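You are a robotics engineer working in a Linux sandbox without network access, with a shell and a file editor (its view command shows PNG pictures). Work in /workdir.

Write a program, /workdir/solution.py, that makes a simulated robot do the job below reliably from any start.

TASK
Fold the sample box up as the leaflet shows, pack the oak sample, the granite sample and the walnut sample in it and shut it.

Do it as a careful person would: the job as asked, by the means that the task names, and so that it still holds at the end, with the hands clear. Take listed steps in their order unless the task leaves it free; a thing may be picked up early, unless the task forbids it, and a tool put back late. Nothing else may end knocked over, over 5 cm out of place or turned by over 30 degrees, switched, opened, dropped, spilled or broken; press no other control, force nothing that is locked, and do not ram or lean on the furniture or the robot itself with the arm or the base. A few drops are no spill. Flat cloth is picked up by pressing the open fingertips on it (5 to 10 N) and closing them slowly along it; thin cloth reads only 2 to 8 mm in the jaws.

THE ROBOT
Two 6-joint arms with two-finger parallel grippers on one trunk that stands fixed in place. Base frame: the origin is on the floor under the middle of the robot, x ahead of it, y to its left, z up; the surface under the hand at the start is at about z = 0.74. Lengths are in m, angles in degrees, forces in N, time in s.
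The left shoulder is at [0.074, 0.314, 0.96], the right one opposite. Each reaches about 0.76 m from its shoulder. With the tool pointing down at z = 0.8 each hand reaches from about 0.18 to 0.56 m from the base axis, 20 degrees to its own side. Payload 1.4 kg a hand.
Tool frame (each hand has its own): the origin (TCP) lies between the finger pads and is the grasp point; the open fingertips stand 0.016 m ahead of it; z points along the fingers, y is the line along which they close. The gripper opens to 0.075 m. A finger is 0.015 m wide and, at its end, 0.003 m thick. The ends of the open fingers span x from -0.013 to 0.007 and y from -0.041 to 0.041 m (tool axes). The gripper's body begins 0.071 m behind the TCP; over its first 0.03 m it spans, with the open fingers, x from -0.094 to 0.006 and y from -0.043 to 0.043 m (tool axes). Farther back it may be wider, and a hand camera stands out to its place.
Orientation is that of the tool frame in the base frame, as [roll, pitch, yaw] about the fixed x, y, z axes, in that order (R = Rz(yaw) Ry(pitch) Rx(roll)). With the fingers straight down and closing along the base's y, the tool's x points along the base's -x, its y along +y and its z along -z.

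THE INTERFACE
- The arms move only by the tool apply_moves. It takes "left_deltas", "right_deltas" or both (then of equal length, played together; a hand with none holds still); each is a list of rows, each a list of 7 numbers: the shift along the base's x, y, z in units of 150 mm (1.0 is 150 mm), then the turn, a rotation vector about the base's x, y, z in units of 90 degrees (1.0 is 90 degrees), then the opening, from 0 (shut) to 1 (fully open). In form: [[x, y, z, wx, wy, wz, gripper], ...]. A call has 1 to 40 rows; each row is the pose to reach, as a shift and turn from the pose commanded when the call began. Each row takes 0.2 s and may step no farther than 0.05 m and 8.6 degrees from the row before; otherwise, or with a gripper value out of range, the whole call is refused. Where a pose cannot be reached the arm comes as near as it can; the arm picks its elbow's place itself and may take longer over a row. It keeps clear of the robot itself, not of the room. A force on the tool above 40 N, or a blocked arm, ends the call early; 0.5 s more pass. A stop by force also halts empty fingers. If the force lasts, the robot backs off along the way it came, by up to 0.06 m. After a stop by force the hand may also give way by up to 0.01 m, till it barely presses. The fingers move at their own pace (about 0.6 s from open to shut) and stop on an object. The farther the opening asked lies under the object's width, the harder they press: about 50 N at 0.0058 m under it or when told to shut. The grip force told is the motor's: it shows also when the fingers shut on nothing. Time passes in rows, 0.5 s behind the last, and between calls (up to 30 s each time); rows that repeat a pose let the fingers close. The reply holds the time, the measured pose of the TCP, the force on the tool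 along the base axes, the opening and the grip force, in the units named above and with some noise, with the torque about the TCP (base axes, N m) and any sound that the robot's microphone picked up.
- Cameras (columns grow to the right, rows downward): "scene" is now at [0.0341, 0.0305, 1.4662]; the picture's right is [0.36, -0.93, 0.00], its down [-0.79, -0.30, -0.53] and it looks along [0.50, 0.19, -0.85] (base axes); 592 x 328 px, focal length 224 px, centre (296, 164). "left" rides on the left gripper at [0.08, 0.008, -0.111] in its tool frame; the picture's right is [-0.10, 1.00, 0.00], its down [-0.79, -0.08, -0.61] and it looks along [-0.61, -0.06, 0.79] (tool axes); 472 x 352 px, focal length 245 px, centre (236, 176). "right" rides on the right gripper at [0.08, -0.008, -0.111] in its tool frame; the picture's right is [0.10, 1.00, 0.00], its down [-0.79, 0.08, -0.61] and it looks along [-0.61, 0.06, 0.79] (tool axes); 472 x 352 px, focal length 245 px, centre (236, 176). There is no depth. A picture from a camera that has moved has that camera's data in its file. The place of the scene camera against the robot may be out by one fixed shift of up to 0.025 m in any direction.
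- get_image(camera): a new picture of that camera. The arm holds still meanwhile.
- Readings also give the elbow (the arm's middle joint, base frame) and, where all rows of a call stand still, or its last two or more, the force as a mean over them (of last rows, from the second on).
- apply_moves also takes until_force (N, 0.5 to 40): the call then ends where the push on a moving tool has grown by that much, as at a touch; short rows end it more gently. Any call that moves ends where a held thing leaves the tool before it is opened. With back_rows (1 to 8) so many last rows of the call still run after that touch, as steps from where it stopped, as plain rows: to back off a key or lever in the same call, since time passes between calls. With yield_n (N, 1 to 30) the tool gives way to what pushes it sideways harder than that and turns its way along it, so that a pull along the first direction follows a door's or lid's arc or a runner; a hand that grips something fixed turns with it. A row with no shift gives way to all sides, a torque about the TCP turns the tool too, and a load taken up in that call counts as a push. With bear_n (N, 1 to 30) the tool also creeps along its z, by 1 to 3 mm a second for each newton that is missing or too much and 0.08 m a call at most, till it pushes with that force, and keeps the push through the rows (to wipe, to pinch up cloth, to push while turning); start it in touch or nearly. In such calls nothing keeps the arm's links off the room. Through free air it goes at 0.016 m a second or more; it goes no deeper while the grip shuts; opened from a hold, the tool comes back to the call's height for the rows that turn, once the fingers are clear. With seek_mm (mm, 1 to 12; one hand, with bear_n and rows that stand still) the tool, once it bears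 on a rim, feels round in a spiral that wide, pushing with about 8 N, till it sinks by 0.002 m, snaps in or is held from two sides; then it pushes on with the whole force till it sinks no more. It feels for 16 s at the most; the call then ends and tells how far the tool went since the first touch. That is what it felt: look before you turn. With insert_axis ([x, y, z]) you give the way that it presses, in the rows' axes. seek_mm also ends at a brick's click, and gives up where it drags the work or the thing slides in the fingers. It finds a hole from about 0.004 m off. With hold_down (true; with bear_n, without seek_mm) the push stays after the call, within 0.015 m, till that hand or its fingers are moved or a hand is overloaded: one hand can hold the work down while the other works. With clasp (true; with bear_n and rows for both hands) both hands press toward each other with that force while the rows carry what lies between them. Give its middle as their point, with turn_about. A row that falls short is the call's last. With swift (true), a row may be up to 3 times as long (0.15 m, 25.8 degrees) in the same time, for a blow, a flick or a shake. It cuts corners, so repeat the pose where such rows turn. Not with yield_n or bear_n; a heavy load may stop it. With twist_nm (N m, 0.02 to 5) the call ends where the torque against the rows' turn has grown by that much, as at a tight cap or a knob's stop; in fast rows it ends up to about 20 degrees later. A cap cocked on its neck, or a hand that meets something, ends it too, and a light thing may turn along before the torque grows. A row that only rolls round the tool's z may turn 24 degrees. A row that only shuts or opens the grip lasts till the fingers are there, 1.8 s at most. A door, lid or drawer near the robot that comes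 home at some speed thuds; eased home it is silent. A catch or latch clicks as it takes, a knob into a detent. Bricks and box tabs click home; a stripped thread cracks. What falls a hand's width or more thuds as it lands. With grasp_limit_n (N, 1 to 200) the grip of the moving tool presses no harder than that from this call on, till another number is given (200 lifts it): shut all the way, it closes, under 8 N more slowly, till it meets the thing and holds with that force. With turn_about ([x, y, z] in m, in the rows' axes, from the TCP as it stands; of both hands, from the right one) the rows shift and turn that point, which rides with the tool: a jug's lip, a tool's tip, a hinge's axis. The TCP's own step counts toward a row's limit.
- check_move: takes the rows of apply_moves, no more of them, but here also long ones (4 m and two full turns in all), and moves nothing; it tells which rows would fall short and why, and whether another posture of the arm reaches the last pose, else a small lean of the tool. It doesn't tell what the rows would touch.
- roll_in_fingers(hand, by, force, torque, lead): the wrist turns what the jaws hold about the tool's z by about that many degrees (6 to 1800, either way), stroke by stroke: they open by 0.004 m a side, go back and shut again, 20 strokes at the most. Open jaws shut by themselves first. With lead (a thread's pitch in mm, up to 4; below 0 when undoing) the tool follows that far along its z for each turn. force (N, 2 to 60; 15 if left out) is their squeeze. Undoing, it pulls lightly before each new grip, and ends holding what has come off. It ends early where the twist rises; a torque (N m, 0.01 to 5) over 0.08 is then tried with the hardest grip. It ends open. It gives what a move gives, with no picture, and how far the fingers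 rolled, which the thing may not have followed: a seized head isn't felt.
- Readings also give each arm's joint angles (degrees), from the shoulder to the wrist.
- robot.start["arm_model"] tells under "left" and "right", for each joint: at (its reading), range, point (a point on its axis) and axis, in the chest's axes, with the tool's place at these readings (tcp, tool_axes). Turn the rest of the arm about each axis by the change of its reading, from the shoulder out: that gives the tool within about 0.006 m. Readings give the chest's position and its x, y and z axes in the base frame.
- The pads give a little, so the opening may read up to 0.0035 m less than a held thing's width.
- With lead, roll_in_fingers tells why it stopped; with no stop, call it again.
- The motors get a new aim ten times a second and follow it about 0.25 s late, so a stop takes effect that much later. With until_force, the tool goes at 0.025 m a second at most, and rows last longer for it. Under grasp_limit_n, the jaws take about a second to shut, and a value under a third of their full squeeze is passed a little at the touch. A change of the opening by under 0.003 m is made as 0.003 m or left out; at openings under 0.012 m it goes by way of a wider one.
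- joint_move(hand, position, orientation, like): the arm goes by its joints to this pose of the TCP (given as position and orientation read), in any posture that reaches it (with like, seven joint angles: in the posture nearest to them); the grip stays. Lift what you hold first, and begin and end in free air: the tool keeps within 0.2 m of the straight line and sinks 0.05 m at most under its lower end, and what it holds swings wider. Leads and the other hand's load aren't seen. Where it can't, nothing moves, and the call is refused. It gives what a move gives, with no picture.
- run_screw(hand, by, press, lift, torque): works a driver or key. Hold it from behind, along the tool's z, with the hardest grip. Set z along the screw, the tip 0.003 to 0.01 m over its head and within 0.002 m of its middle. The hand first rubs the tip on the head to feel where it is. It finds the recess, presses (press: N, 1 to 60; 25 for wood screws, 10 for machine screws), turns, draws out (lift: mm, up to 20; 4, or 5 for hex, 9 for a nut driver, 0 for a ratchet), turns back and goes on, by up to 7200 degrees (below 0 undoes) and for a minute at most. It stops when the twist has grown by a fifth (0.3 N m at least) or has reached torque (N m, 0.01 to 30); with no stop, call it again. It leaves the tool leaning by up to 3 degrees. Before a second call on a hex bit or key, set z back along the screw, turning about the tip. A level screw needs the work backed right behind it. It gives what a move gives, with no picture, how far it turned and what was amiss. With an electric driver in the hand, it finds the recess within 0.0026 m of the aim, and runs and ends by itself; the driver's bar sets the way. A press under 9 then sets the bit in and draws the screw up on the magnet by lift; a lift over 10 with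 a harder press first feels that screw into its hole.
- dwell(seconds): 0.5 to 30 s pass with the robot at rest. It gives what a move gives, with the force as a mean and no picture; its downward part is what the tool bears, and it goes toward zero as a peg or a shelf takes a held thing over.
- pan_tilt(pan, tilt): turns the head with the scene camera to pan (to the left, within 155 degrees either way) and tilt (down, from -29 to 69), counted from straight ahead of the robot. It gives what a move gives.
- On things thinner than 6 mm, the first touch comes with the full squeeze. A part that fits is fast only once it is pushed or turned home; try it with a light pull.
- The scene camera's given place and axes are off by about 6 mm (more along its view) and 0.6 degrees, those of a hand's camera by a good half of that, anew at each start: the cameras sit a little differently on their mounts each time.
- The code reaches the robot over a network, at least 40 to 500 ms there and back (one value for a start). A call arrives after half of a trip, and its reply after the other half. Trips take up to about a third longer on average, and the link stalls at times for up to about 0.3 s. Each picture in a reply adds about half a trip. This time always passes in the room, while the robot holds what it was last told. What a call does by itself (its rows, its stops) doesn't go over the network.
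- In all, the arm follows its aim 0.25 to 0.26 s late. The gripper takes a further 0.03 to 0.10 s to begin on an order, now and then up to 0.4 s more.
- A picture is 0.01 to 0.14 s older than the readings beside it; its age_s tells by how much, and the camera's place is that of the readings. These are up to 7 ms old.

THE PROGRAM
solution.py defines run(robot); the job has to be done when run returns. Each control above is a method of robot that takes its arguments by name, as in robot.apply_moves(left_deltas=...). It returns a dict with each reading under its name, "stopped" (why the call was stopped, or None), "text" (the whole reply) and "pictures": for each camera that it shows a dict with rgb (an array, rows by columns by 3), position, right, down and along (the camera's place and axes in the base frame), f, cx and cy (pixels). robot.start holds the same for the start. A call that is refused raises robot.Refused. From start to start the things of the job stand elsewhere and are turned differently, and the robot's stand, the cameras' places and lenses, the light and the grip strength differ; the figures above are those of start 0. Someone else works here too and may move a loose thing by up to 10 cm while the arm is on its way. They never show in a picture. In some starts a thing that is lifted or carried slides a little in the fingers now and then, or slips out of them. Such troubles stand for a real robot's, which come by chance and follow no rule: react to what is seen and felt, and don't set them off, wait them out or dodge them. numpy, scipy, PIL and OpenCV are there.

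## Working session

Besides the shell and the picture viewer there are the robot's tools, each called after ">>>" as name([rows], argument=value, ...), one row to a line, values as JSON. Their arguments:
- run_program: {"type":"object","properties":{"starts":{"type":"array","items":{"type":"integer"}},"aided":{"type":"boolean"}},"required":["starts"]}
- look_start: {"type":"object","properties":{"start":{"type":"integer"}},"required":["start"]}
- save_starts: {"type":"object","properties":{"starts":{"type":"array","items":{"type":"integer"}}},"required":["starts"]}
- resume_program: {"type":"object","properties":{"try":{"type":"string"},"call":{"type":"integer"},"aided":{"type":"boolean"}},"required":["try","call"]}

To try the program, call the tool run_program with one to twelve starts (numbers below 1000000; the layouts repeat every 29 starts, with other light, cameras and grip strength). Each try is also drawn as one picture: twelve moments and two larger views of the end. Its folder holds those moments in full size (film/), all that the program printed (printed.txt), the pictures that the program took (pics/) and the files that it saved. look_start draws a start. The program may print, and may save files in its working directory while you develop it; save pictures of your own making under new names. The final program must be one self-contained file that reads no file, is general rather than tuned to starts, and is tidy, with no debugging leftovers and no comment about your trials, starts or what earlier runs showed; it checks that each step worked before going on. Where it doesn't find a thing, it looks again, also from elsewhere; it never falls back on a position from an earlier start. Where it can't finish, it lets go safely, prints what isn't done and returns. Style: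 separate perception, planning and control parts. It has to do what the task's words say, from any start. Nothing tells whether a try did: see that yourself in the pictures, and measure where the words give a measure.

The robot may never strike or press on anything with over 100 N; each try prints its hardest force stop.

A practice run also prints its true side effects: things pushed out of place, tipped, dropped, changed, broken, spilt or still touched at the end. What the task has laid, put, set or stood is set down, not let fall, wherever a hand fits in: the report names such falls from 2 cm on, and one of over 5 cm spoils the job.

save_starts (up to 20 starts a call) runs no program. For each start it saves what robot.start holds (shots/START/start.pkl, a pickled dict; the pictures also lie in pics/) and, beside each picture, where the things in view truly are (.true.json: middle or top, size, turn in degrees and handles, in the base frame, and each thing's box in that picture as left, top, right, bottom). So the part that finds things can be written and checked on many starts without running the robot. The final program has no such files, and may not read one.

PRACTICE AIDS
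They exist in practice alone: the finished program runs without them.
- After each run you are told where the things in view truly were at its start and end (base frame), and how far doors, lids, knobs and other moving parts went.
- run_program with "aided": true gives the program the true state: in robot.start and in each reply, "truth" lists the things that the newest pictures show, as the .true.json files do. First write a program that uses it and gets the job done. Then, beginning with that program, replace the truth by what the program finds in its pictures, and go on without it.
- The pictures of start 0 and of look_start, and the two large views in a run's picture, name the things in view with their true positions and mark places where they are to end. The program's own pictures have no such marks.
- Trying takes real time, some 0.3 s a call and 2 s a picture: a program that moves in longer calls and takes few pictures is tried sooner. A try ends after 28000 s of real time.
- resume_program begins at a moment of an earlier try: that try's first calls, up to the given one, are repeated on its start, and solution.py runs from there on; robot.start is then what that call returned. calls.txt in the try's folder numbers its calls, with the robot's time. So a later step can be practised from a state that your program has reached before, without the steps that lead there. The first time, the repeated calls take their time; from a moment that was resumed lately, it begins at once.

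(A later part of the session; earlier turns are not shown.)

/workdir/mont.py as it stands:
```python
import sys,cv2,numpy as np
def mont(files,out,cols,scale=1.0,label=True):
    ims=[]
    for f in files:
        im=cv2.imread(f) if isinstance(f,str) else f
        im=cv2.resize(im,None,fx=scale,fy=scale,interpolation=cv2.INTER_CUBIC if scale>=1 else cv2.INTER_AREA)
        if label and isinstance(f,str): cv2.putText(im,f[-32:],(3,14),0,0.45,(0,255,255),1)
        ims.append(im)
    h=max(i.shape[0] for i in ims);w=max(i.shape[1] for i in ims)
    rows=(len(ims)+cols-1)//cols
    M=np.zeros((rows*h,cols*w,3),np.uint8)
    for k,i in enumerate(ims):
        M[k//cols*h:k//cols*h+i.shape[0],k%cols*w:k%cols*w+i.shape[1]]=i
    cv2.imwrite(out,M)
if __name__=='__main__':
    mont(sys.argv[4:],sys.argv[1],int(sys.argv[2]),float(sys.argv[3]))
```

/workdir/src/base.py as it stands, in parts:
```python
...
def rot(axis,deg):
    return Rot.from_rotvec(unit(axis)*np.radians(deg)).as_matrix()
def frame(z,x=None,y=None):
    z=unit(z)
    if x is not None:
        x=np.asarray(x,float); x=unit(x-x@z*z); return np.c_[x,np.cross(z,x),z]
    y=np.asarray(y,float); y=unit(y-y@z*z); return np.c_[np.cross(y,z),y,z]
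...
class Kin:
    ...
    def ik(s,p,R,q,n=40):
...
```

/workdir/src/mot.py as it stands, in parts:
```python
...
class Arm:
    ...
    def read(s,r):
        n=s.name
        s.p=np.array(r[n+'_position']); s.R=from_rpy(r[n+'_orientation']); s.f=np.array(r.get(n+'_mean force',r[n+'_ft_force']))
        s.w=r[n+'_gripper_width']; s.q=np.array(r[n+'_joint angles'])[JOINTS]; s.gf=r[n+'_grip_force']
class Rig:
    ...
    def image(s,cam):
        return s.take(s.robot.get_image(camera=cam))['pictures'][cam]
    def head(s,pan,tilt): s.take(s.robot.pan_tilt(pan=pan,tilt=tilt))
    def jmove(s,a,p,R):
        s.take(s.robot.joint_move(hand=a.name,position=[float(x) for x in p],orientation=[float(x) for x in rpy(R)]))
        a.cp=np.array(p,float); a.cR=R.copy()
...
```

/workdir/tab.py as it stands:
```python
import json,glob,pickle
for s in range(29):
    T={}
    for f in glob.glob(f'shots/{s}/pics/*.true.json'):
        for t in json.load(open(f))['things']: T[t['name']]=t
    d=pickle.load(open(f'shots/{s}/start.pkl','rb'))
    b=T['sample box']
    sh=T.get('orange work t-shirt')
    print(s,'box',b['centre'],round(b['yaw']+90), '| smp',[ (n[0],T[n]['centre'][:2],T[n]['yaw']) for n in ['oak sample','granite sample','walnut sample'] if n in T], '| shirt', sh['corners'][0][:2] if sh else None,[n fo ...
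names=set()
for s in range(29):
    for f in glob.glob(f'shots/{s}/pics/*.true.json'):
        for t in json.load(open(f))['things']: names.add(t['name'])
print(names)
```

View /workdir/v/a.png

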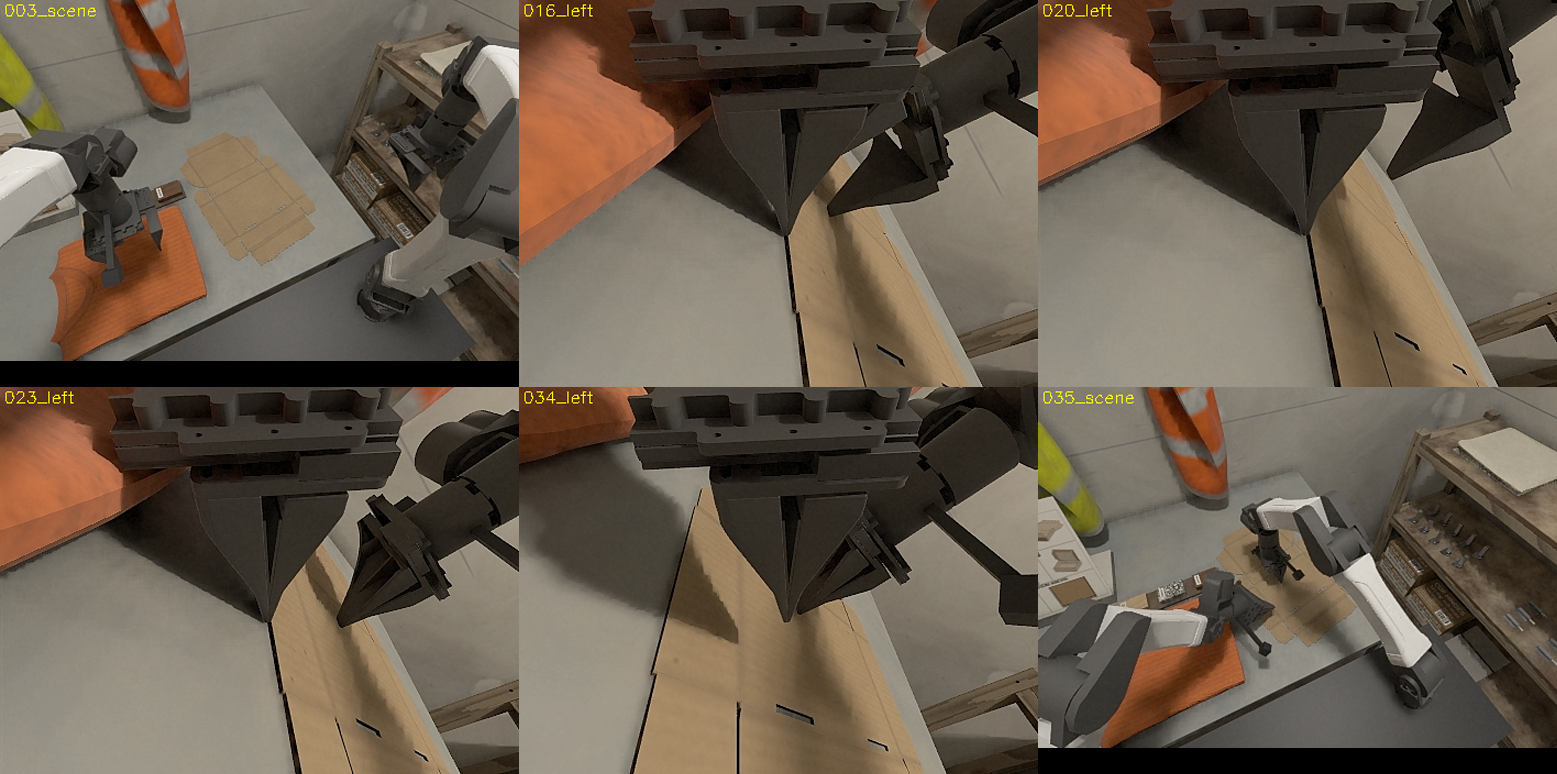

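```bash
cd /workdir && ls && cat src/base.py src/mot.py && cat exp/e7.py exp/e8.py && cat last.sh mk.sh
```

```text
__pycache__
exp
last.sh
mk.sh
mont.py
pics
runs
shots
solution.py
src
start0
tab.py
v
import numpy as np, cv2, pickle
from scipy.spatial.transform import Rotation as Rot
np.set_printoptions(precision=4,suppress=True,linewidth=160)
def unit(v):
    v=np.asarray(v,float); return v/np.linalg.norm(v)
def rot(axis,deg):
    return Rot.from_rotvec(unit(axis)*np.radians(deg)).as_matrix()
def frame(z,x=None,y=None):
    z=unit(z)
    if x is not None:
        x=np.asarray(x,float); x=unit(x-x@z*z); return np.c_[x,np.cross(z,x),z]
    y=np.asarray(y,float); y=unit(y-y@z*z); return np.c_[np.cross(y,z),y,z]
def rpy(R): return Rot.from_matrix(R).as_euler('xyz',degrees=True)
def from_rpy(a): return Rot.from_euler('xyz',a,degrees=True).as_matrix()
def rotvec(R): return Rot.from_matrix(R).as_rotvec()
def from_rotvec(v): return Rot.from_rotvec(v).as_matrix()
JOINTS=[0,1,3,4,5,6]
class Kin:
    def __init__(s,model,chest=(0,0,0.96)):
        s.at=np.array(model['at'])[JOINTS]; s.range=np.array(model['range'])[JOINTS]
        s.point=np.array(model['point'])[JOINTS]+chest; s.axis=np.array([unit(a) for a in np.array(model['axis'])[JOINTS]])
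        s.tcp=np.array(model['tcp'])+chest
        s.R=Rot.from_matrix(np.array(model['tool_axes']).T).as_matrix()
    def fk(s,q):
        R=np.eye(3);t=np.zeros(3);pts=[];axs=[]
        Rs=Rot.from_rotvec(s.axis*np.radians(q-s.at)[:,None]).as_matrix()
        for i in range(6):
            pts.append(R@s.point[i]+t);axs.append(R@s.axis[i])
            t=t+R@(s.point[i]-Rs[i]@s.point[i]);R=R@Rs[i]
        return R@s.tcp+t,R@s.R,np.array(pts),np.array(axs)
    def ik(s,p,R,q,n=40):
        q=np.array(q,float)
        for _ in range(n):
            p1,R1,pts,axs=s.fk(q)
            e=np.r_[p-p1,0.2*rotvec(R@R1.T)]
            if np.linalg.norm(e)<2e-4: break
            J=np.r_[np.cross(axs,p1-pts).T,0.2*axs.T]
            d=np.degrees(np.linalg.solve(J.T@J+1e-4*np.eye(6),J.T@e))
            d*=min(1,20/max(np.abs(d).max(),1e-9))
            q=np.clip(q+d,s.range[:,0],s.range[:,1])
        return q,np.linalg.norm(e)
from scipy.spatial.transform import Slerp
TIP=np.array([0,0,0.016])
UP=np.array([0,0,1.])
class Arm:
    def __init__(s,name,start):
        s.name=name; s.kin=Kin(start['arm_model'][name])
        s.read(start); s.cp=s.p.copy(); s.cR=s.R.copy(); s.g=1.0
    def read(s,r):
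        n=s.name
        s.p=np.array(r[n+'_position']); s.R=from_rpy(r[n+'_orientation']); s.f=np.array(r.get(n+'_mean force',r[n+'_ft_force']))
        s.w=r[n+'_gripper_width']; s.q=np.array(r[n+'_joint angles'])[JOINTS]; s.gf=r[n+'_grip_force']
class Rig:
    def __init__(s,robot):
        s.robot=robot; s.last=robot.start; s.truth=robot.start.get('truth')
        s.L=Arm('left',robot.start); s.Rt=Arm('right',robot.start); s.n=0
    def take(s,r):
        s.n+=1
        if 'left_position' in r:
            s.last=r; s.L.read(r); s.Rt.read(r)
        if r.get('truth'): s.truth=r['truth']
        return r
    def image(s,cam):
        return s.take(s.robot.get_image(camera=cam))['pictures'][cam]
    def head(s,pan,tilt): s.take(s.robot.pan_tilt(pan=pan,tilt=tilt))
    def jmove(s,a,p,R):
        s.take(s.robot.joint_move(hand=a.name,position=[float(x) for x in p],orientation=[float(x) for x in rpy(R)]))
        a.cp=np.array(p,float); a.cR=R.copy()
    def rows(s,a,ways,step,turn):
        out=[];p0,R0,g0=a.cp,a.cR,a.g
        for w in ways:
            p,R=np.asarray(w[0],float),w[1]; g=w[2] if len(w)>2 else g0
            rv=rotvec(R@R0.T)
            n=int(max(1,np.ceil(np.linalg.norm(p-p0)/step-1e-6),np.ceil(np.degrees(np.linalg.norm(rv))/turn-1e-6)))
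            for k in range(1,n+1):
                out.append((p0+(p-p0)*k/n,from_rotvec(rv*k/n)@R0,g0+(g-g0)*k/n))
            p0,R0,g0=p,R,g
        return out
    def move(s,paths,step=0.03,turn=7.5,hold=0,**kw):
        rows={a:s.rows(a,w,step,turn) for a,w in paths.items()}
        n=max(len(r) for r in rows.values())+hold
        for r in rows.values(): r+= [r[-1]]*(n-len(r))
        for i in range(0,n,40):
            args={a.name+'_deltas':[[*map(float,(p-a.cp)/0.15),*map(float,rotvec(R@a.cR.T)/(np.pi/2)),float(g)] for p,R,g in r[i:i+40]] for a,r in rows.items()}
            res=s.take(s.robot.apply_moves(**args,**kw))
            for a,r in rows.items():
                a.cp,a.cR,a.g=r[i:i+40][-1]
            if res['stopped']:
                print('  stopped:',res['stopped'])
                for a in rows: a.cp,a.cR=a.p.copy(),a.R.copy()
                break
        ex=[l for l in res['text'].split('\n') if not l.startswith(('left_','right_','chest','head','clock','left joints','right joints'))]
        if ex: print('  says:',ex)
        return res
    def T(s,name):
        for t in s.truth or []:
            if t['name']==name: return t
    def box(s):
        b=s.T('sample box'); c=np.array(b['centre']); c[2]=0.74
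        l,r=s.T('sample box left side'),s.T('sample box right side')
        yaw=b['yaw']+90
        if l and r:
            d=np.array(l['pivot'])-r['pivot']; yaw=np.degrees(np.arctan2(d[1],d[0]))-90
        return c,rot(UP,yaw)
    def angles(s):
        ab=lambda n:''.join(w[0] for w in n.split()[2:]).upper()
        b=s.T('sample box')
        return (f"box {b['centre']} {b['yaw']+90} t{b['tilt']} " if b else '')+' '.join(f"{ab(t['name'])}={t['now']:.0f}" for t in s.truth or [] if 'now' in t and abs(t['now'])>0.6)
    def log(s,tag,*arms):
        c,B=s.box()
        t=''
        for a in arms:
            t+=f" | {a.name[0]} tip {np.round(B.T@(a.p+a.R@TIP-c)*1000).astype(int)} err {np.round(B.T@(a.p-a.cp)*1000).astype(int)} F {np.round(B.T@a.f,1)} w{a.w*1000:.0f}"
        print(f"[{s.n}] {tag}: {s.angles()}{t}")
def run(robot):
    g=Rig(robot);L,Rr=g.L,g.Rt
    D=np.array([0,0,-1.])
    def tp(P,R,off=(0,0,0.016)): return P-R@np.array(off)
    c,B=g.box(); u,v=B[:,0],B[:,1]
    W=lambda a,b,h: c+B@np.array([a,b,h])/1000
    RL=frame([0.3,-0.5,-0.85],x=[-0.5,0.8,0])
    g.move({L:[(L.cp,L.cR,0)]})
    g.jmove(L,tp(W(0,118,80),RL),RL)
    g.move({L:[(tp(W(0,118,10),RL),RL),(tp(W(-10,135,-45),RL),RL)]},hold=2,step=0.01); g.log('L',L)
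    c,B=g.box(); u,v=B[:,0],B[:,1]
    off=(0,-0.0375,0.016)
    RR=rot(u,14)@frame(D,x=-u)
    g.jmove(Rr,tp(W(0,-170,60),RR,off),RR)
    g.move({Rr:[(tp(W(0,-170,-10),RR,off),RR),(tp(W(0,-112,-10),RR,off),RR),(tp(W(0,-112,0),RR,off),RR)]},hold=2,step=0.01); g.log('push',Rr)
    p0=Rr.cp.copy();piv=W(0,101.5,1.5)
    for a in (5,10,15,20,25,30,35,40,50,60,50,40,30,20,10,0):
        Q=rot(u,-a)
        g.move({Rr:[(piv+Q@(p0-piv),Q@RR)]},step=0.008,hold=1)
        b=g.T('sample box')
        print(a,'tilt',b['tilt'],g.angles()[30:],np.round((Q@B).T@Rr.f,1)[1:],np.round((Q@B).T@(Rr.p-Rr.cp)*1000)[1:],np.round(L.f,1))
        if a==40: g.image('scene')
    g.move({L:[(L.cp+[0,0,0.1],L.cR)],Rr:[(Rr.cp+[0,-0.05,0.05],Rr.cR)]}); g.log('end')
    g.take(robot.dwell(seconds=10)); g.log('end')
def run(robot):
    g=Rig(robot);L,Rr=g.L,g.Rt
    D=np.array([0,0,-1.]);L.g=0
    def tp(P,R,off=(0,0,0.016)): return P-R@np.array(off)
    c,B=g.box(); u,v=B[:,0],B[:,1]
    W=lambda a,b,h: c+B@np.array([a,b,h])/1000
    RL=frame([0.3,-0.5,-0.85],x=[-0.5,0.8,0])
    g.move({L:[(tp(W(0,135,40),RL),RL),(tp(W(-3,140,-5),RL),RL)]},hold=2,step=0.01); g.log('L',L)
    print(g.T('sample box right side'))
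    c,B=g.box(); u,v=B[:,0],B[:,1]
    off=(0,-0.0375,0.016)
    RR=rot(u,55)@frame(D,x=-u)
    g.jmove(Rr,tp(W(-20,-175,60),RR,off),RR)
    g.move({Rr:[(tp(W(-20,-175,0),RR,off),RR),(tp(W(-20,-118,0),RR,off),RR)]},hold=2,step=0.01); g.log('in',Rr)
    g.image('right')
    g.move({Rr:[(tp(W(-20,-118,0),RR,off),RR,1)]+[(tp(W(-20,-112,3),RR,(0,-0.0375*k,0.016)),RR,k) for k in (.85,.7,.55,.4,.25,.1,0)]},hold=3,step=0.02); g.log('shut',Rr)
    g.image('right')
    g.move({L:[(L.cp+[0,0.05,0.1],L.cR)]}); g.log('free',Rr)
    c,B=g.box(); u,v=B[:,0],B[:,1]
    piv=W(0,-101.5,1.5);p0=Rr.p.copy();R0=Rr.cR
    for a in (0,10,20,30,45,60,75,90,97,90,80,70,60):
        Q=rot(u,-a)
        g.move({Rr:[(piv+Q@(p0-piv)+[0,0,-0.02],Q@R0)]},turn=4,hold=2)
        print(a+35,g.angles(),np.round(B.T@Rr.f,1)[1:],'tq',(B.T@g.last['right_wrist_torque'])[0].round(2),'lag',np.degrees(B.T@rotvec(Rr.R@Rr.cR.T)).round(1),Rr.w)
        if a==97: g.image('right')
    g.move({Rr:[(Rr.cp+[0,0,0.02],Rr.cR,0.6)]},hold=3); g.log('open',Rr)
    g.move({Rr:[(Rr.cp+[0,0,0.1],Rr.cR,0.6)]},hold=3); g.log('open',Rr)
    g.image('right')
#!/bin/bash
# montage of the pictures of the last run: last.sh cols scale [skip]
cd /workdir; R=${RUN:-$(ls -d runs/* | tail -1)}; echo $R
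python3 - <<P
import glob,cv2,numpy as np
from mont import mont
fs=[f for f in sorted(glob.glob('$R/pics/*.png')) if not f.split('/')[-1].startswith('000')]
fs=fs[${3:-0}:][:${4:-12}]
ims=[]
for f in fs:
    i=cv2.imread(f)
    if 'scene' not in f: i=i[::-1,::-1]
    else: i=i[:,60:532]
    i=(255*(i/255.)**0.75).astype('u1').copy()
    cv2.putText(i,f.split('/')[-1][:-4],(3,14),0,0.5,(0,255,255),1);ims.append(i)
mont(ims,'v/a.png',${1:-3},${2:-1.2})
P
#!/bin/bash
cd /workdir; cat "$@" > solution.py; python3 -m py_compile solution.py
```

```bash
cd /workdir && python3 tab.py; ls start0 start0/pics runs
```

```text
0 box [0.408, -0.082, 0.742] -7 | smp [('o', [0.595, 0.387], 175.0), ('g', [0.586, 0.281], 175.0), ('w', [0.577, 0.175], 175.0)] | shirt [0.249, 0.066] []
1 box [0.466, -0.3, 0.741] -12 | smp [('o', [0.679, 0.131], -180.0), ('g', [0.68, 0.025], -180.0), ('w', [0.68, -0.081], -180.0)] | shirt [0.299, -0.084] []
2 box [0.454, -0.297, 0.741] -36 | smp [('o', [0.657, 0.135], -178.0), ('g', [0.661, 0.029], -178.0), ('w', [0.665, -0.077], -178.0)] | shirt [0.299, -0.084] []
3 box [0.443, -0.255, 0.741] -20 | smp [('o', [0.553, 0.227], 178.0), ('g', [0.549, 0.121], 178.0), ('w', [0.544, 0.015], 178.0)] | shirt [0.199, 0.016] []
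4 box [0.455, -0.202, 0.741] 10 | smp [('o', [0.58, 0.24], -178.0), ('g', [0.583, 0.134], -178.0), ('w', [0.587, 0.028], -178.0)] | shirt [0.249, 0.016] []
5 box [0.338, -0.361, 0.741] 10 | smp [('o', [0.529, 0.084], 179.0), ('g', [0.528, -0.022], 179.0), ('w', [0.527, -0.128], 179.0)] | shirt None []
6 box [0.398, -0.187, 0.741] -25 | smp [('o', [0.568, 0.272], -180.0), ('g', [0.569, 0.166], -180.0), ('w', [0.57, 0.06], -180.0)] | shirt [0.249, 0.016] []
7 box [0.418, -0.229, 0.742] -24 | smp [('o', [0.651, 0.146], -179.0), ('g', [0.654, 0.04], -179.0), ('w', [0.656, -0.066], -179.0)] | shirt None []
8 box [0.413, -0.183, 0.741] -18 | smp [('o', [0.532, 0.275], -177.0), ('g', [0.538, 0.169], -177.0), ('w', [0.544, 0.064], -177.0)] | shirt [0.199, 0.016] []
9 box [0.32, -0.207, 0.741] -7 | smp [('o', [0.612, 0.017], 18.0), ('g', [0.579, 0.117], 18.0), ('w', [0.546, 0.218], 18.0)] | shirt None []
10 box [0.401, -0.206, 0.741] -25 | smp [('o', [0.593, 0.279], 173.0), ('g', [0.581, 0.174], 173.0), ('w', [0.568, 0.069], 173.0)] | shirt [0.199, 0.066] []
11 box [0.44, -0.333, 0.741] 9 | smp [('o', [0.531, -0.064], -2.0), ('g', [0.534, 0.042], -2.0), ('w', [0.537, 0.148], -2.0)] | shirt [0.199, -0.084] []
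12 box [0.447, -0.271, 0.741] -19 | smp [('o', [0.56, 0.227], 178.0), ('g', [0.557, 0.121], 178.0), ('w', [0.554, 0.015], 178.0)] | shirt [0.199, 0.016] []
13 box [0.405, -0.342, 0.741] 9 | smp [('o', [0.559, 0.128], -174.0), ('g', [0.569, 0.022], -174.0), ('w', [0.579, -0.083], -174.0)] | shirt [0.199, -0.084] []
14 box [0.374, -0.258, 0.742] -22 | smp [('o', [0.586, 0.134], 170.0), ('g', [0.568, 0.029], 170.0), ('w', [0.55, -0.075], 170.0)] | shirt None []
15 box [0.41, -0.218, 0.741] -8 | smp [('o', [0.559, 0.187], -172.0), ('g', [0.574, 0.081], -172.0), ('w', [0.588, -0.024], -172.0)] | shirt [0.199, -0.034] []
16 box [0.463, -0.272, 0.741] -19 | smp [('o', [0.569, 0.176], -180.0), ('g', [0.57, 0.07], -180.0), ('w', [0.571, -0.036], -180.0)] | shirt [0.249, -0.084] []
17 box [0.45, -0.129, 0.741] -30 | smp [('o', [0.626, 0.289], 178.0), ('g', [0.622, 0.183], 178.0), ('w', [0.619, 0.077], 178.0)] | shirt [0.299, 0.066] []
18 box [0.494, -0.195, 0.741] -35 | smp [('o', [0.572, 0.264], -174.0), ('g', [0.583, 0.159], -174.0), ('w', [0.593, 0.053], -174.0)] | shirt [0.249, 0.016] []
19 box [0.313, -0.259, 0.741] -17 | smp [('o', [0.563, 0.139], 177.0), ('g', [0.557, 0.033], 177.0), ('w', [0.551, -0.073], 177.0)] | shirt None []
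20 box [0.422, -0.232, 0.741] -19 | smp [('o', [0.572, 0.22], 179.0), ('g', [0.57, 0.114], 179.0), ('w', [0.568, 0.008], 179.0)] | shirt None []
21 box [0.445, -0.369, 0.741] -23 | smp [('o', [0.53, 0.194], -179.0), ('g', [0.532, 0.088], -179.0), ('w', [0.534, -0.018], -179.0)] | shirt [0.199, -0.084] []
22 box [0.4, -0.203, 0.741] -37 | smp [('o', [0.597, 0.28], 168.0), ('g', [0.576, 0.176], 168.0), ('w', [0.555, 0.072], 168.0)] | shirt [0.199, 0.066] []
23 box [0.447, -0.277, 0.741] 1 | smp [('o', [0.541, 0.181], 179.0), ('g', [0.539, 0.075], 179.0), ('w', [0.538, -0.031], 179.0)] | shirt None []
24 box [0.377, -0.146, 0.742] -29 | smp [('o', [0.578, 0.23], -179.0), ('g', [0.58, 0.124], -179.0), ('w', [0.581, 0.018], -179.0)] | shirt None []
25 box [0.43, -0.274, 0.741] 6 | smp [('o', [0.564, 0.184], 178.0), ('g', [0.561, 0.078], 178.0), ('w', [0.557, -0.027], 178.0)] | shirt None []
26 box [0.397, -0.27, 0.741] -2 | smp [('o', [0.571, 0.187], -170.0), ('g', [0.589, 0.082], -170.0), ('w', [0.606, -0.023], -170.0)] | shirt [0.199, -0.034] []
27 box [0.412, -0.265, 0.741] -11 | smp [('o', [0.589, 0.229], -180.0), ('g', [0.59, 0.123], -180.0), ('w', [0.591, 0.017], -180.0)] | shirt [0.199, 0.016] []
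28 box [0.447, -0.283, 0.741] 2 | smp [('o', [0.526, 0.248], -179.0), ('g', [0.528, 0.142], -179.0), ('w', [0.529, 0.036], -179.0)] | shirt None []
{'sample box right back ear', 'granite sample', 'sample box front wall', 'sample box left front ear', 'sample board', 'sample box right front ear', 'sample box left lid wing', 'oak sample', 'sample box left side', 'sample box back wall', 'orange work t-shirt', 'sample box leaflet', 'sample box lid', 'sample box left back ear', 'sample box wall top', 'sample box', 'sample box inside', 'sample box inner wall', 'sample box right side', 'walnut sample'}
runs:
003_start11
004_start11
005_start11
006_start11
007_start4
008_start4
009_start4
010_start4
011_start4
012_start4
013_start4
014_start4
015_start4
016_start4

start0:
pics

start0/pics:
000_left.json
000_left.png
000_right.json
000_right.png
000_scene.json
000_scene.png
```

View /workdir/start0/pics/000_scene.png

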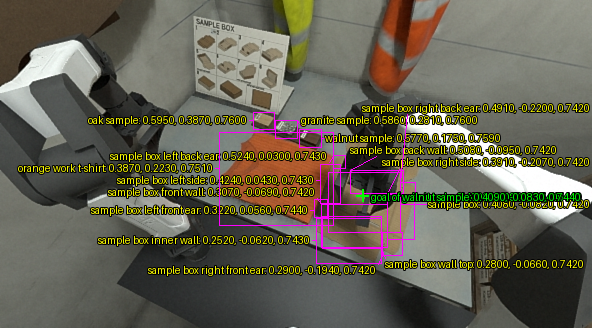

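```bash
cd /workdir && ls v runs/015_start4 runs/015_start4/* | head -80; python3 -c "
import json
for t in json.load(open('shots/4/pics/000_scene.true.json')): print(t)
" | cut -c1-420; nproc; free -g; python3 -c "import mujoco; print(mujoco.__version__)"; pip list 2>/dev/null | head -60
```

```text
runs/015_start4/calls.txt
runs/015_start4/film.png
runs/015_start4/printed.txt
runs/015_start4/solution.py

runs/015_start4:
calls.txt
film
film.png
pics
printed.txt
solution.py

runs/015_start4/film:
00_0s.png
01_4s.png
02_10s.png
03_16s.png
04_22s.png
05_27s.png
06_28s.png
07_34s.png
08_35s.png
09_40s.png
10_55s.png
11_55s.png

runs/015_start4/pics:
003_scene.json
003_scene.png
021_scene.json
021_scene.png
027_scene.json
027_scene.png

v:
a.png
b.png
c.png
time_s
things
2
               total        used        free      shared  buff/cache   available
Mem:               3           0           3           0           0           3
Swap:              0           0           0
3.10.0
```

```bash
cd /workdir && cat > v/ik1.py <<'E'
exec(open('/workdir/src/base.py').read())
st=pickle.load(open('/workdir/shots/4/start.pkl','rb'))
KR=Kin(st['arm_model']['right']);KL=Kin(st['arm_model']['left'])
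print(KR.range.T);print(KL.range.T)
D=np.array([0,0,-1.])
def best(K,p,R):
    b=(None,9)
    for q0 in ([0,20,80,70,90,0],[30,20,80,70,90,40],[-30,20,80,70,90,-40],[0,50,40,20,90,0],[0,0,110,30,60,0],[0,0,110,30,120,0]):
        q,e=K.ik(p,R,np.clip(q0,K.range[:,0],K.range[:,1]),60)
        if e<b[1]: b=(q,e)
        if e<1e-3: break
    return b
if __name__=='__main__':
  for pit in (0,20,40):
    print('pitch fwd',pit)
    for x in (0.3,0.35,0.4,0.45):
      for y in (-0.3,-0.38):
        s=''
        for lean in (75,60,45,0,-30,-45,-60):
            R=rot([1,0,0],lean)@rot([0,1,0],-pit)@frame(D,x=[-1,0,0])
            q,e=best(KR,np.array([x,y,0.78]),R)
            s+=f" {lean}:{'ok' if e<2e-3 else int(e*1000)}"
        print(x,y,s)
  R=rot([1,0,0],60)@frame(D,x=[-1,0,0]);print(R,best(KR,np.array([0.35,-0.35,0.78]),R))
E
python3 v/ik1.py
```

```text
[[-148.  -88.    2.  -88.    2. -118.]
 [ 173.  118.  175.   88.  178.  118.]]
[[-148.  -88.    2.  -88.    2. -118.]
 [ 173.  118.  175.   88.  178.  118.]]
pitch fwd 0
0.3 -0.3  75:ok 60:ok 45:ok 0:ok -30:ok -45:ok -60:ok
0.3 -0.38  75:42 60:ok 45:ok 0:ok -30:ok -45:ok -60:ok
0.35 -0.3  75:ok 60:ok 45:ok 0:ok -30:ok -45:ok -60:ok
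0.35 -0.38  75:95 60:ok 45:ok 0:ok -30:ok -45:ok -60:ok
0.4 -0.3  75:28 60:ok 45:ok 0:ok -30:ok -45:ok -60:ok
0.4 -0.38  75:179 60:3 45:ok 0:ok -30:ok -45:ok -60:ok
0.45 -0.3  75:124 60:ok 45:ok 0:ok -30:ok -45:ok -60:ok
0.45 -0.38  75:113 60:104 45:ok 0:ok -30:ok -45:ok -60:ok
pitch fwd 20
0.3 -0.3  75:ok 60:ok 45:ok 0:ok -30:ok -45:ok -60:ok
0.3 -0.38  75:ok 60:ok 45:ok 0:ok -30:ok -45:ok -60:ok
0.35 -0.3  75:ok 60:ok 45:ok 0:ok -30:ok -45:ok -60:ok
0.35 -0.38  75:ok 60:ok 45:ok 0:ok -30:ok -45:ok -60:ok
0.4 -0.3  75:ok 60:ok 45:ok 0:ok -30:ok -45:ok -60:ok
0.4 -0.38  75:ok 60:ok 45:ok 0:ok -30:ok -45:ok -60:ok
0.45 -0.3  75:ok 60:ok 45:ok 0:ok -30:ok -45:ok -60:ok
0.45 -0.38  75:ok 60:ok 45:ok 0:ok -30:ok -45:ok -60:ok
pitch fwd 40
0.3 -0.3  75:ok 60:ok 45:ok 0:ok -30:ok -45:ok -60:ok
0.3 -0.38  75:ok 60:ok 45:ok 0:ok -30:ok -45:ok -60:ok
0.35 -0.3  75:ok 60:ok 45:ok 0:ok -30:ok -45:ok -60:ok
0.35 -0.38  75:ok 60:ok 45:ok 0:ok -30:ok -45:ok -60:ok
0.4 -0.3  75:ok 60:ok 45:ok 0:ok -30:ok -45:ok -60:ok
0.4 -0.38  75:ok 60:ok 45:ok 0:ok -30:ok -45:ok -60:ok
0.45 -0.3  75:ok 60:ok 45:ok 0:ok -30:ok -45:ok -60:ok
0.45 -0.38  75:ok 60:ok 45:ok 0:ok -30:ok -45:ok -60:ok
[[-1.     0.     0.   ]
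 [ 0.     0.5    0.866]
 [ 0.     0.866 -0.5  ]] (array([-30.1542,  60.425 ,  86.1211,  74.4575,  41.5014, -49.2593]), np.float64(7.954383896395474e-05))
```

```bash
cd /workdir && cat > exp/e9.py <<'E'
def run(robot):
    g=Rig(robot);L,Rr=g.L,g.Rt
    D=np.array([0,0,-1.])
    g.jmove(Rr,[0.2,-0.55,1.0],frame(D,x=[-0.5,0.8,0]))
    g.head(-45,55); g.image('scene');g.image('right')
    g.jmove(Rr,[0.35,-0.1,1.0],frame(D,x=[-1,0,0]))
    g.head(-55,50); g.image('scene')
    g.jmove(Rr,[0.35,-0.45,0.95],frame([0.1,-0.2,-1],x=[-0.6,0.8,0]));g.image('right')
E
./mk.sh src/base.py src/mot.py exp/e9.py
```

```text
(no output)
```

>>> run_program(starts=[15], aided=true)

```text
start 15: the program ran to its end; ended at 12 s after 9 calls; force stops 0; side effects: none; picture: runs/017_start15/film.png
truly, at the start (base frame, m): sample box middle [0.41, -0.218, 0.741], turned -98.0 degrees; oak sample middle [0.559, 0.187, 0.758], turned -172.0 degrees; sample box inside top [0.411, -0.219, 0.743], turned -98.0 degrees; granite sample middle [0.574, 0.081, 0.758], turned -172.0 degrees; walnut sample middle [0.588, -0.024, 0.758], turned -172.0 degrees; sample box wall top middle [0.281, -0.202, 0.741], turned to -0.0 degrees (shut 90.0, open 0.0); sample box front wall middle [0.309, -0.205, 0.741], turned to -0.0 degrees (shut 90.0, open 0.0); sample box left front ear middle [0.324, -0.08, 0.741], turned to -0.0 degrees (shut 90.0, open 0.0); sample box inner wall middle [0.254, -0.198, 0.741], turned to -0.0 degrees (shut 90.0, open 0.0); sample box left side middle [0.426, -0.093, 0.741], turned to 0.0 degrees (shut 90.0, open 0.0); sample box right front ear middle [0.291, -0.33, 0.741], turned to -0.0 degrees (shut 90.0, open 0.0); sample box right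 side middle [0.393, -0.343, 0.741], turned to 0.0 degrees (shut 90.0, open 0.0); sample box back wall middle [0.51, -0.232, 0.741], turned to -0.0 degrees (shut 90.0, open 0.0); sample box left back ear middle [0.526, -0.107, 0.741], turned to 0.0 degrees (shut 90.0, open 0.0); orange work t-shirt middle [0.337, 0.123, 0.751], its own corners (two of the hem, then the upper outer ends) [[0.292, 0.28, 0.749], [0.384, 0.28, 0.75], [0.437, 0.178, 0.75], [0.236, 0.178, 0.75]], the middle of its top edge [0.337, 0.306, 0.742], 28% lying open; sample box right back ear middle [0.493, -0.356, 0.741], turned to 0.0 degrees (shut 90.0, open 0.0)
truly, at the end (base frame, m): sample box middle [0.41, -0.218, 0.741], turned -98.0 degrees; oak sample middle [0.559, 0.187, 0.758], turned -172.0 degrees; sample box inside top [0.411, -0.219, 0.743], turned -98.0 degrees; granite sample middle [0.574, 0.081, 0.758], turned -172.0 degrees; walnut sample middle [0.588, -0.024, 0.758], turned -172.0 degrees; sample box right side middle [0.393, -0.343, 0.741], turned to 0.0 degrees (shut 90.0, open 0.0); sample box right front ear middle [0.291, -0.33, 0.741], turned to -0.0 degrees (shut 90.0, open 0.0); sample box right back ear middle [0.493, -0.356, 0.741], turned to 0.0 degrees (shut 90.0, open 0.0); sample box front wall middle [0.309, -0.205, 0.741], turned to -0.0 degrees (shut 90.0, open 0.0); sample box wall top middle [0.281, -0.202, 0.741], turned to -0.0 degrees (shut 90.0, open 0.0); sample box right lid wing middle [0.593, -0.359, 0.741], turned to 0.0 degrees (shut 90.0, open 0.0); sample box back wall middle [0.51, -0.232, 0.741], turned to -0.0 degrees (shut 90.0, open 0.0); sample box inner wall middle [0.254, -0.198, 0.741], turned to -0.0 degrees (shut 90.0, open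 0.0); sample box leaflet middle [0.704, 0.46, 0.875], turned -90.0 degrees; sample box lid middle [0.605, -0.244, 0.741], turned to 0.0 degrees (shut 90.0, open 0.0); sample box left side middle [0.426, -0.093, 0.741], turned to 0.0 degrees (shut 90.0, open 0.0)
truly, parts that move: sample box wall top turns from 90 (shut) to 0 (open) degrees: -0 at the start, -0 to -0 on the way, -0 at the end; sample box front wall turns from 90 (shut) to 0 (open) degrees: -0 at the start, -0 to -0 on the way, -0 at the end; sample box left front ear turns from 90 (shut) to 0 (open) degrees: -0 at the start, -0 to -0 on the way, -0 at the end; sample box inner wall turns from 90 (shut) to 0 (open) degrees: -0 at the start, -0 to -0 on the way, -0 at the end; sample box left side turns from 90 (shut) to 0 (open) degrees: 0 at the start, 0 to 0 on the way, 0 at the end; sample box right front ear turns from 90 (shut) to 0 (open) degrees: -0 at the start, -0 to -0 on the way, -0 at the end; sample box right side turns from 90 (shut) to 0 (open) degrees: 0 at the start, 0 to 0 on the way, 0 at the end; sample box back wall turns from 90 (shut) to 0 (open) degrees: -0 at the start, -0 to -0 on the way, -0 at the end
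```

```bash
cd /workdir && ./last.sh 2 1.5
```

```text
runs/017_start15
```

View /workdir/v/a.png

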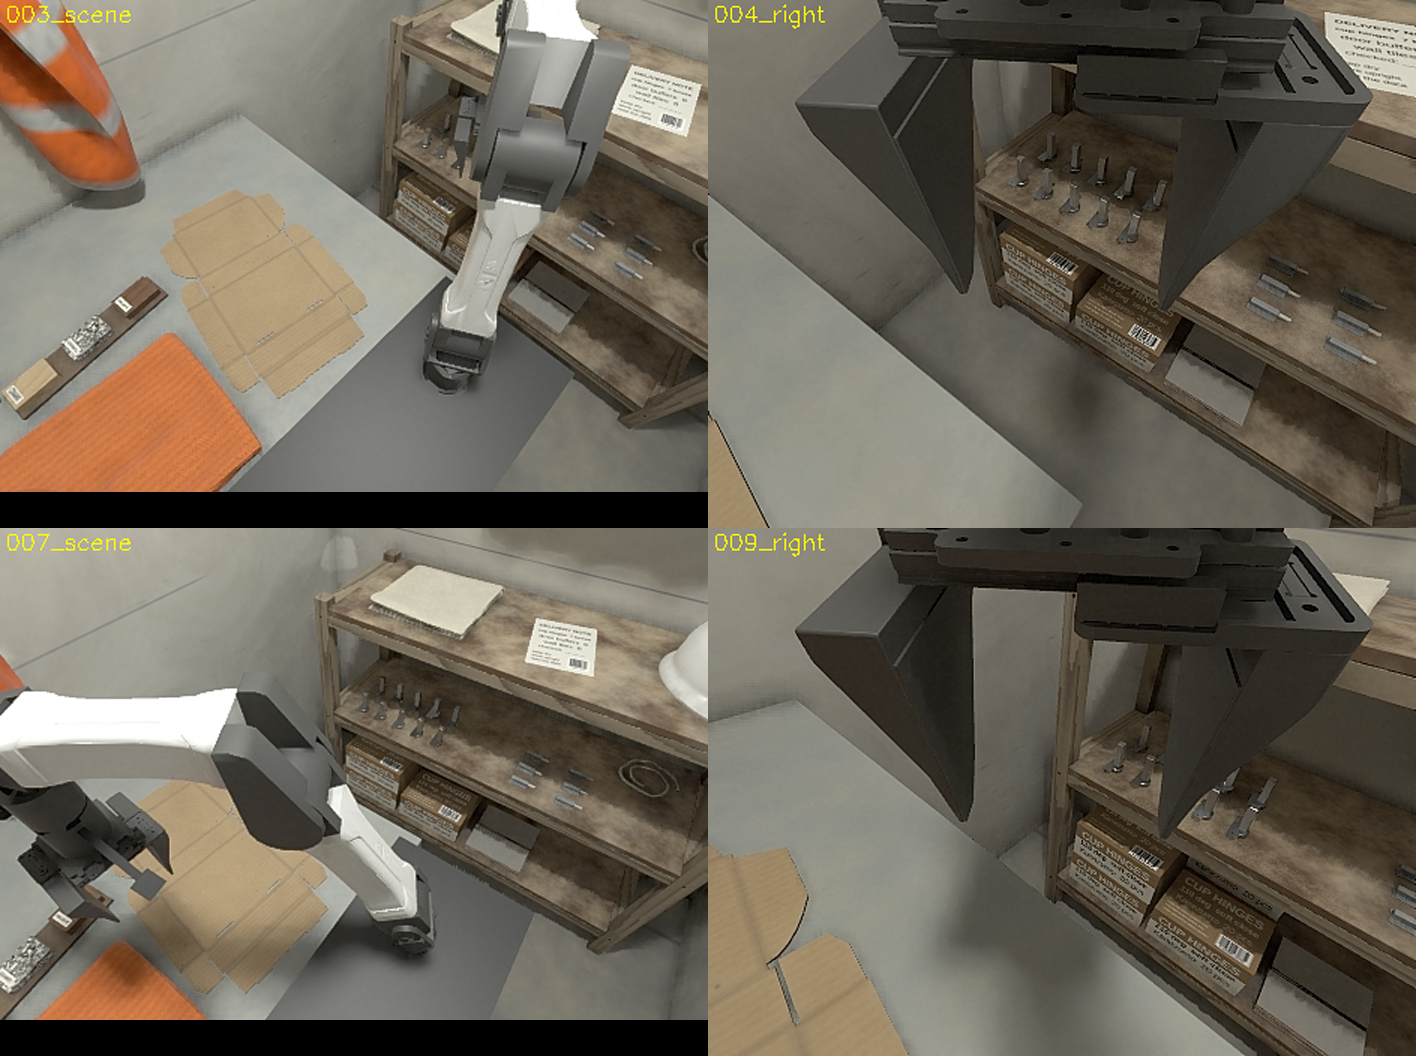

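```bash
cd /workdir && cat > v/m.py <<'E'
import json,numpy as np
np.set_printoptions(precision=3,suppress=True)
def cam(f):
    return json.load(open(f))
def ray(c,u,v):
    d=np.array(c['along'])+(u-c['cx'])/c['f']*np.array(c['right'])+(v-c['cy'])/c['f']*np.array(c['down']);return np.array(c['position']),d
def onz(c,u,v,z):
    p,d=ray(c,u,v);return p+d*(z-p[2])/d[2]
if __name__=='__main__':
    c=cam('runs/017_start15/pics/003_scene.json');print(c)
    S=lambda x,y:(x/1.5+60,y/1.5)
    for n,(x,y,z) in dict(fr=(452,277,.74),br=(241,114,.74),fl=(235,490,.74),leg=(630,425,0),leg2=(385,232,0),shirt_br=(172,333,.76),shirt_fr=(262,445,.75)).items(): print(n,onz(c,*S(x,y),z))
    c7=cam('runs/017_start15/pics/007_scene.json')
    print('leg',onz(c7,*S(598,950-528),0))
    for z in (0.8,0.9,1.0): print(z,onz(c7,*S(322,597-528),z),onz(c7,*S(700,755-528),z))
E
python3 v/m.py
```

```text
{'position': [0.0175, -0.0634, 1.4702], 'right': [-0.7069, -0.7073, 0.0], 'down': [-0.5797, 0.5794, -0.5729], 'along': [0.4052, -0.405, -0.8196], 'f': 271.5, 'cx': 296.0, 'cy': 164.0, 'age_s': 0.035}
fr [ 0.179 -0.513  0.74 ]
br [ 0.927 -0.52   0.74 ]
fl [0.184 0.03  0.74 ]
leg [-0.434 -0.927  0.   ]
leg2 [ 0.7   -0.943  0.   ]
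shirt_br [ 0.468 -0.037  0.76 ]
shirt_fr [ 0.202 -0.039  0.75 ]
leg [-0.434 -0.926  0.   ]
0.8 [ 0.877 -1.13   0.8  ] [-0.274 -1.04   0.8  ]
0.9 [ 0.749 -0.975  0.9  ] [-0.233 -0.898  0.9  ]
1.0 [ 0.621 -0.82   1.   ] [-0.191 -0.757  1.   ]
```

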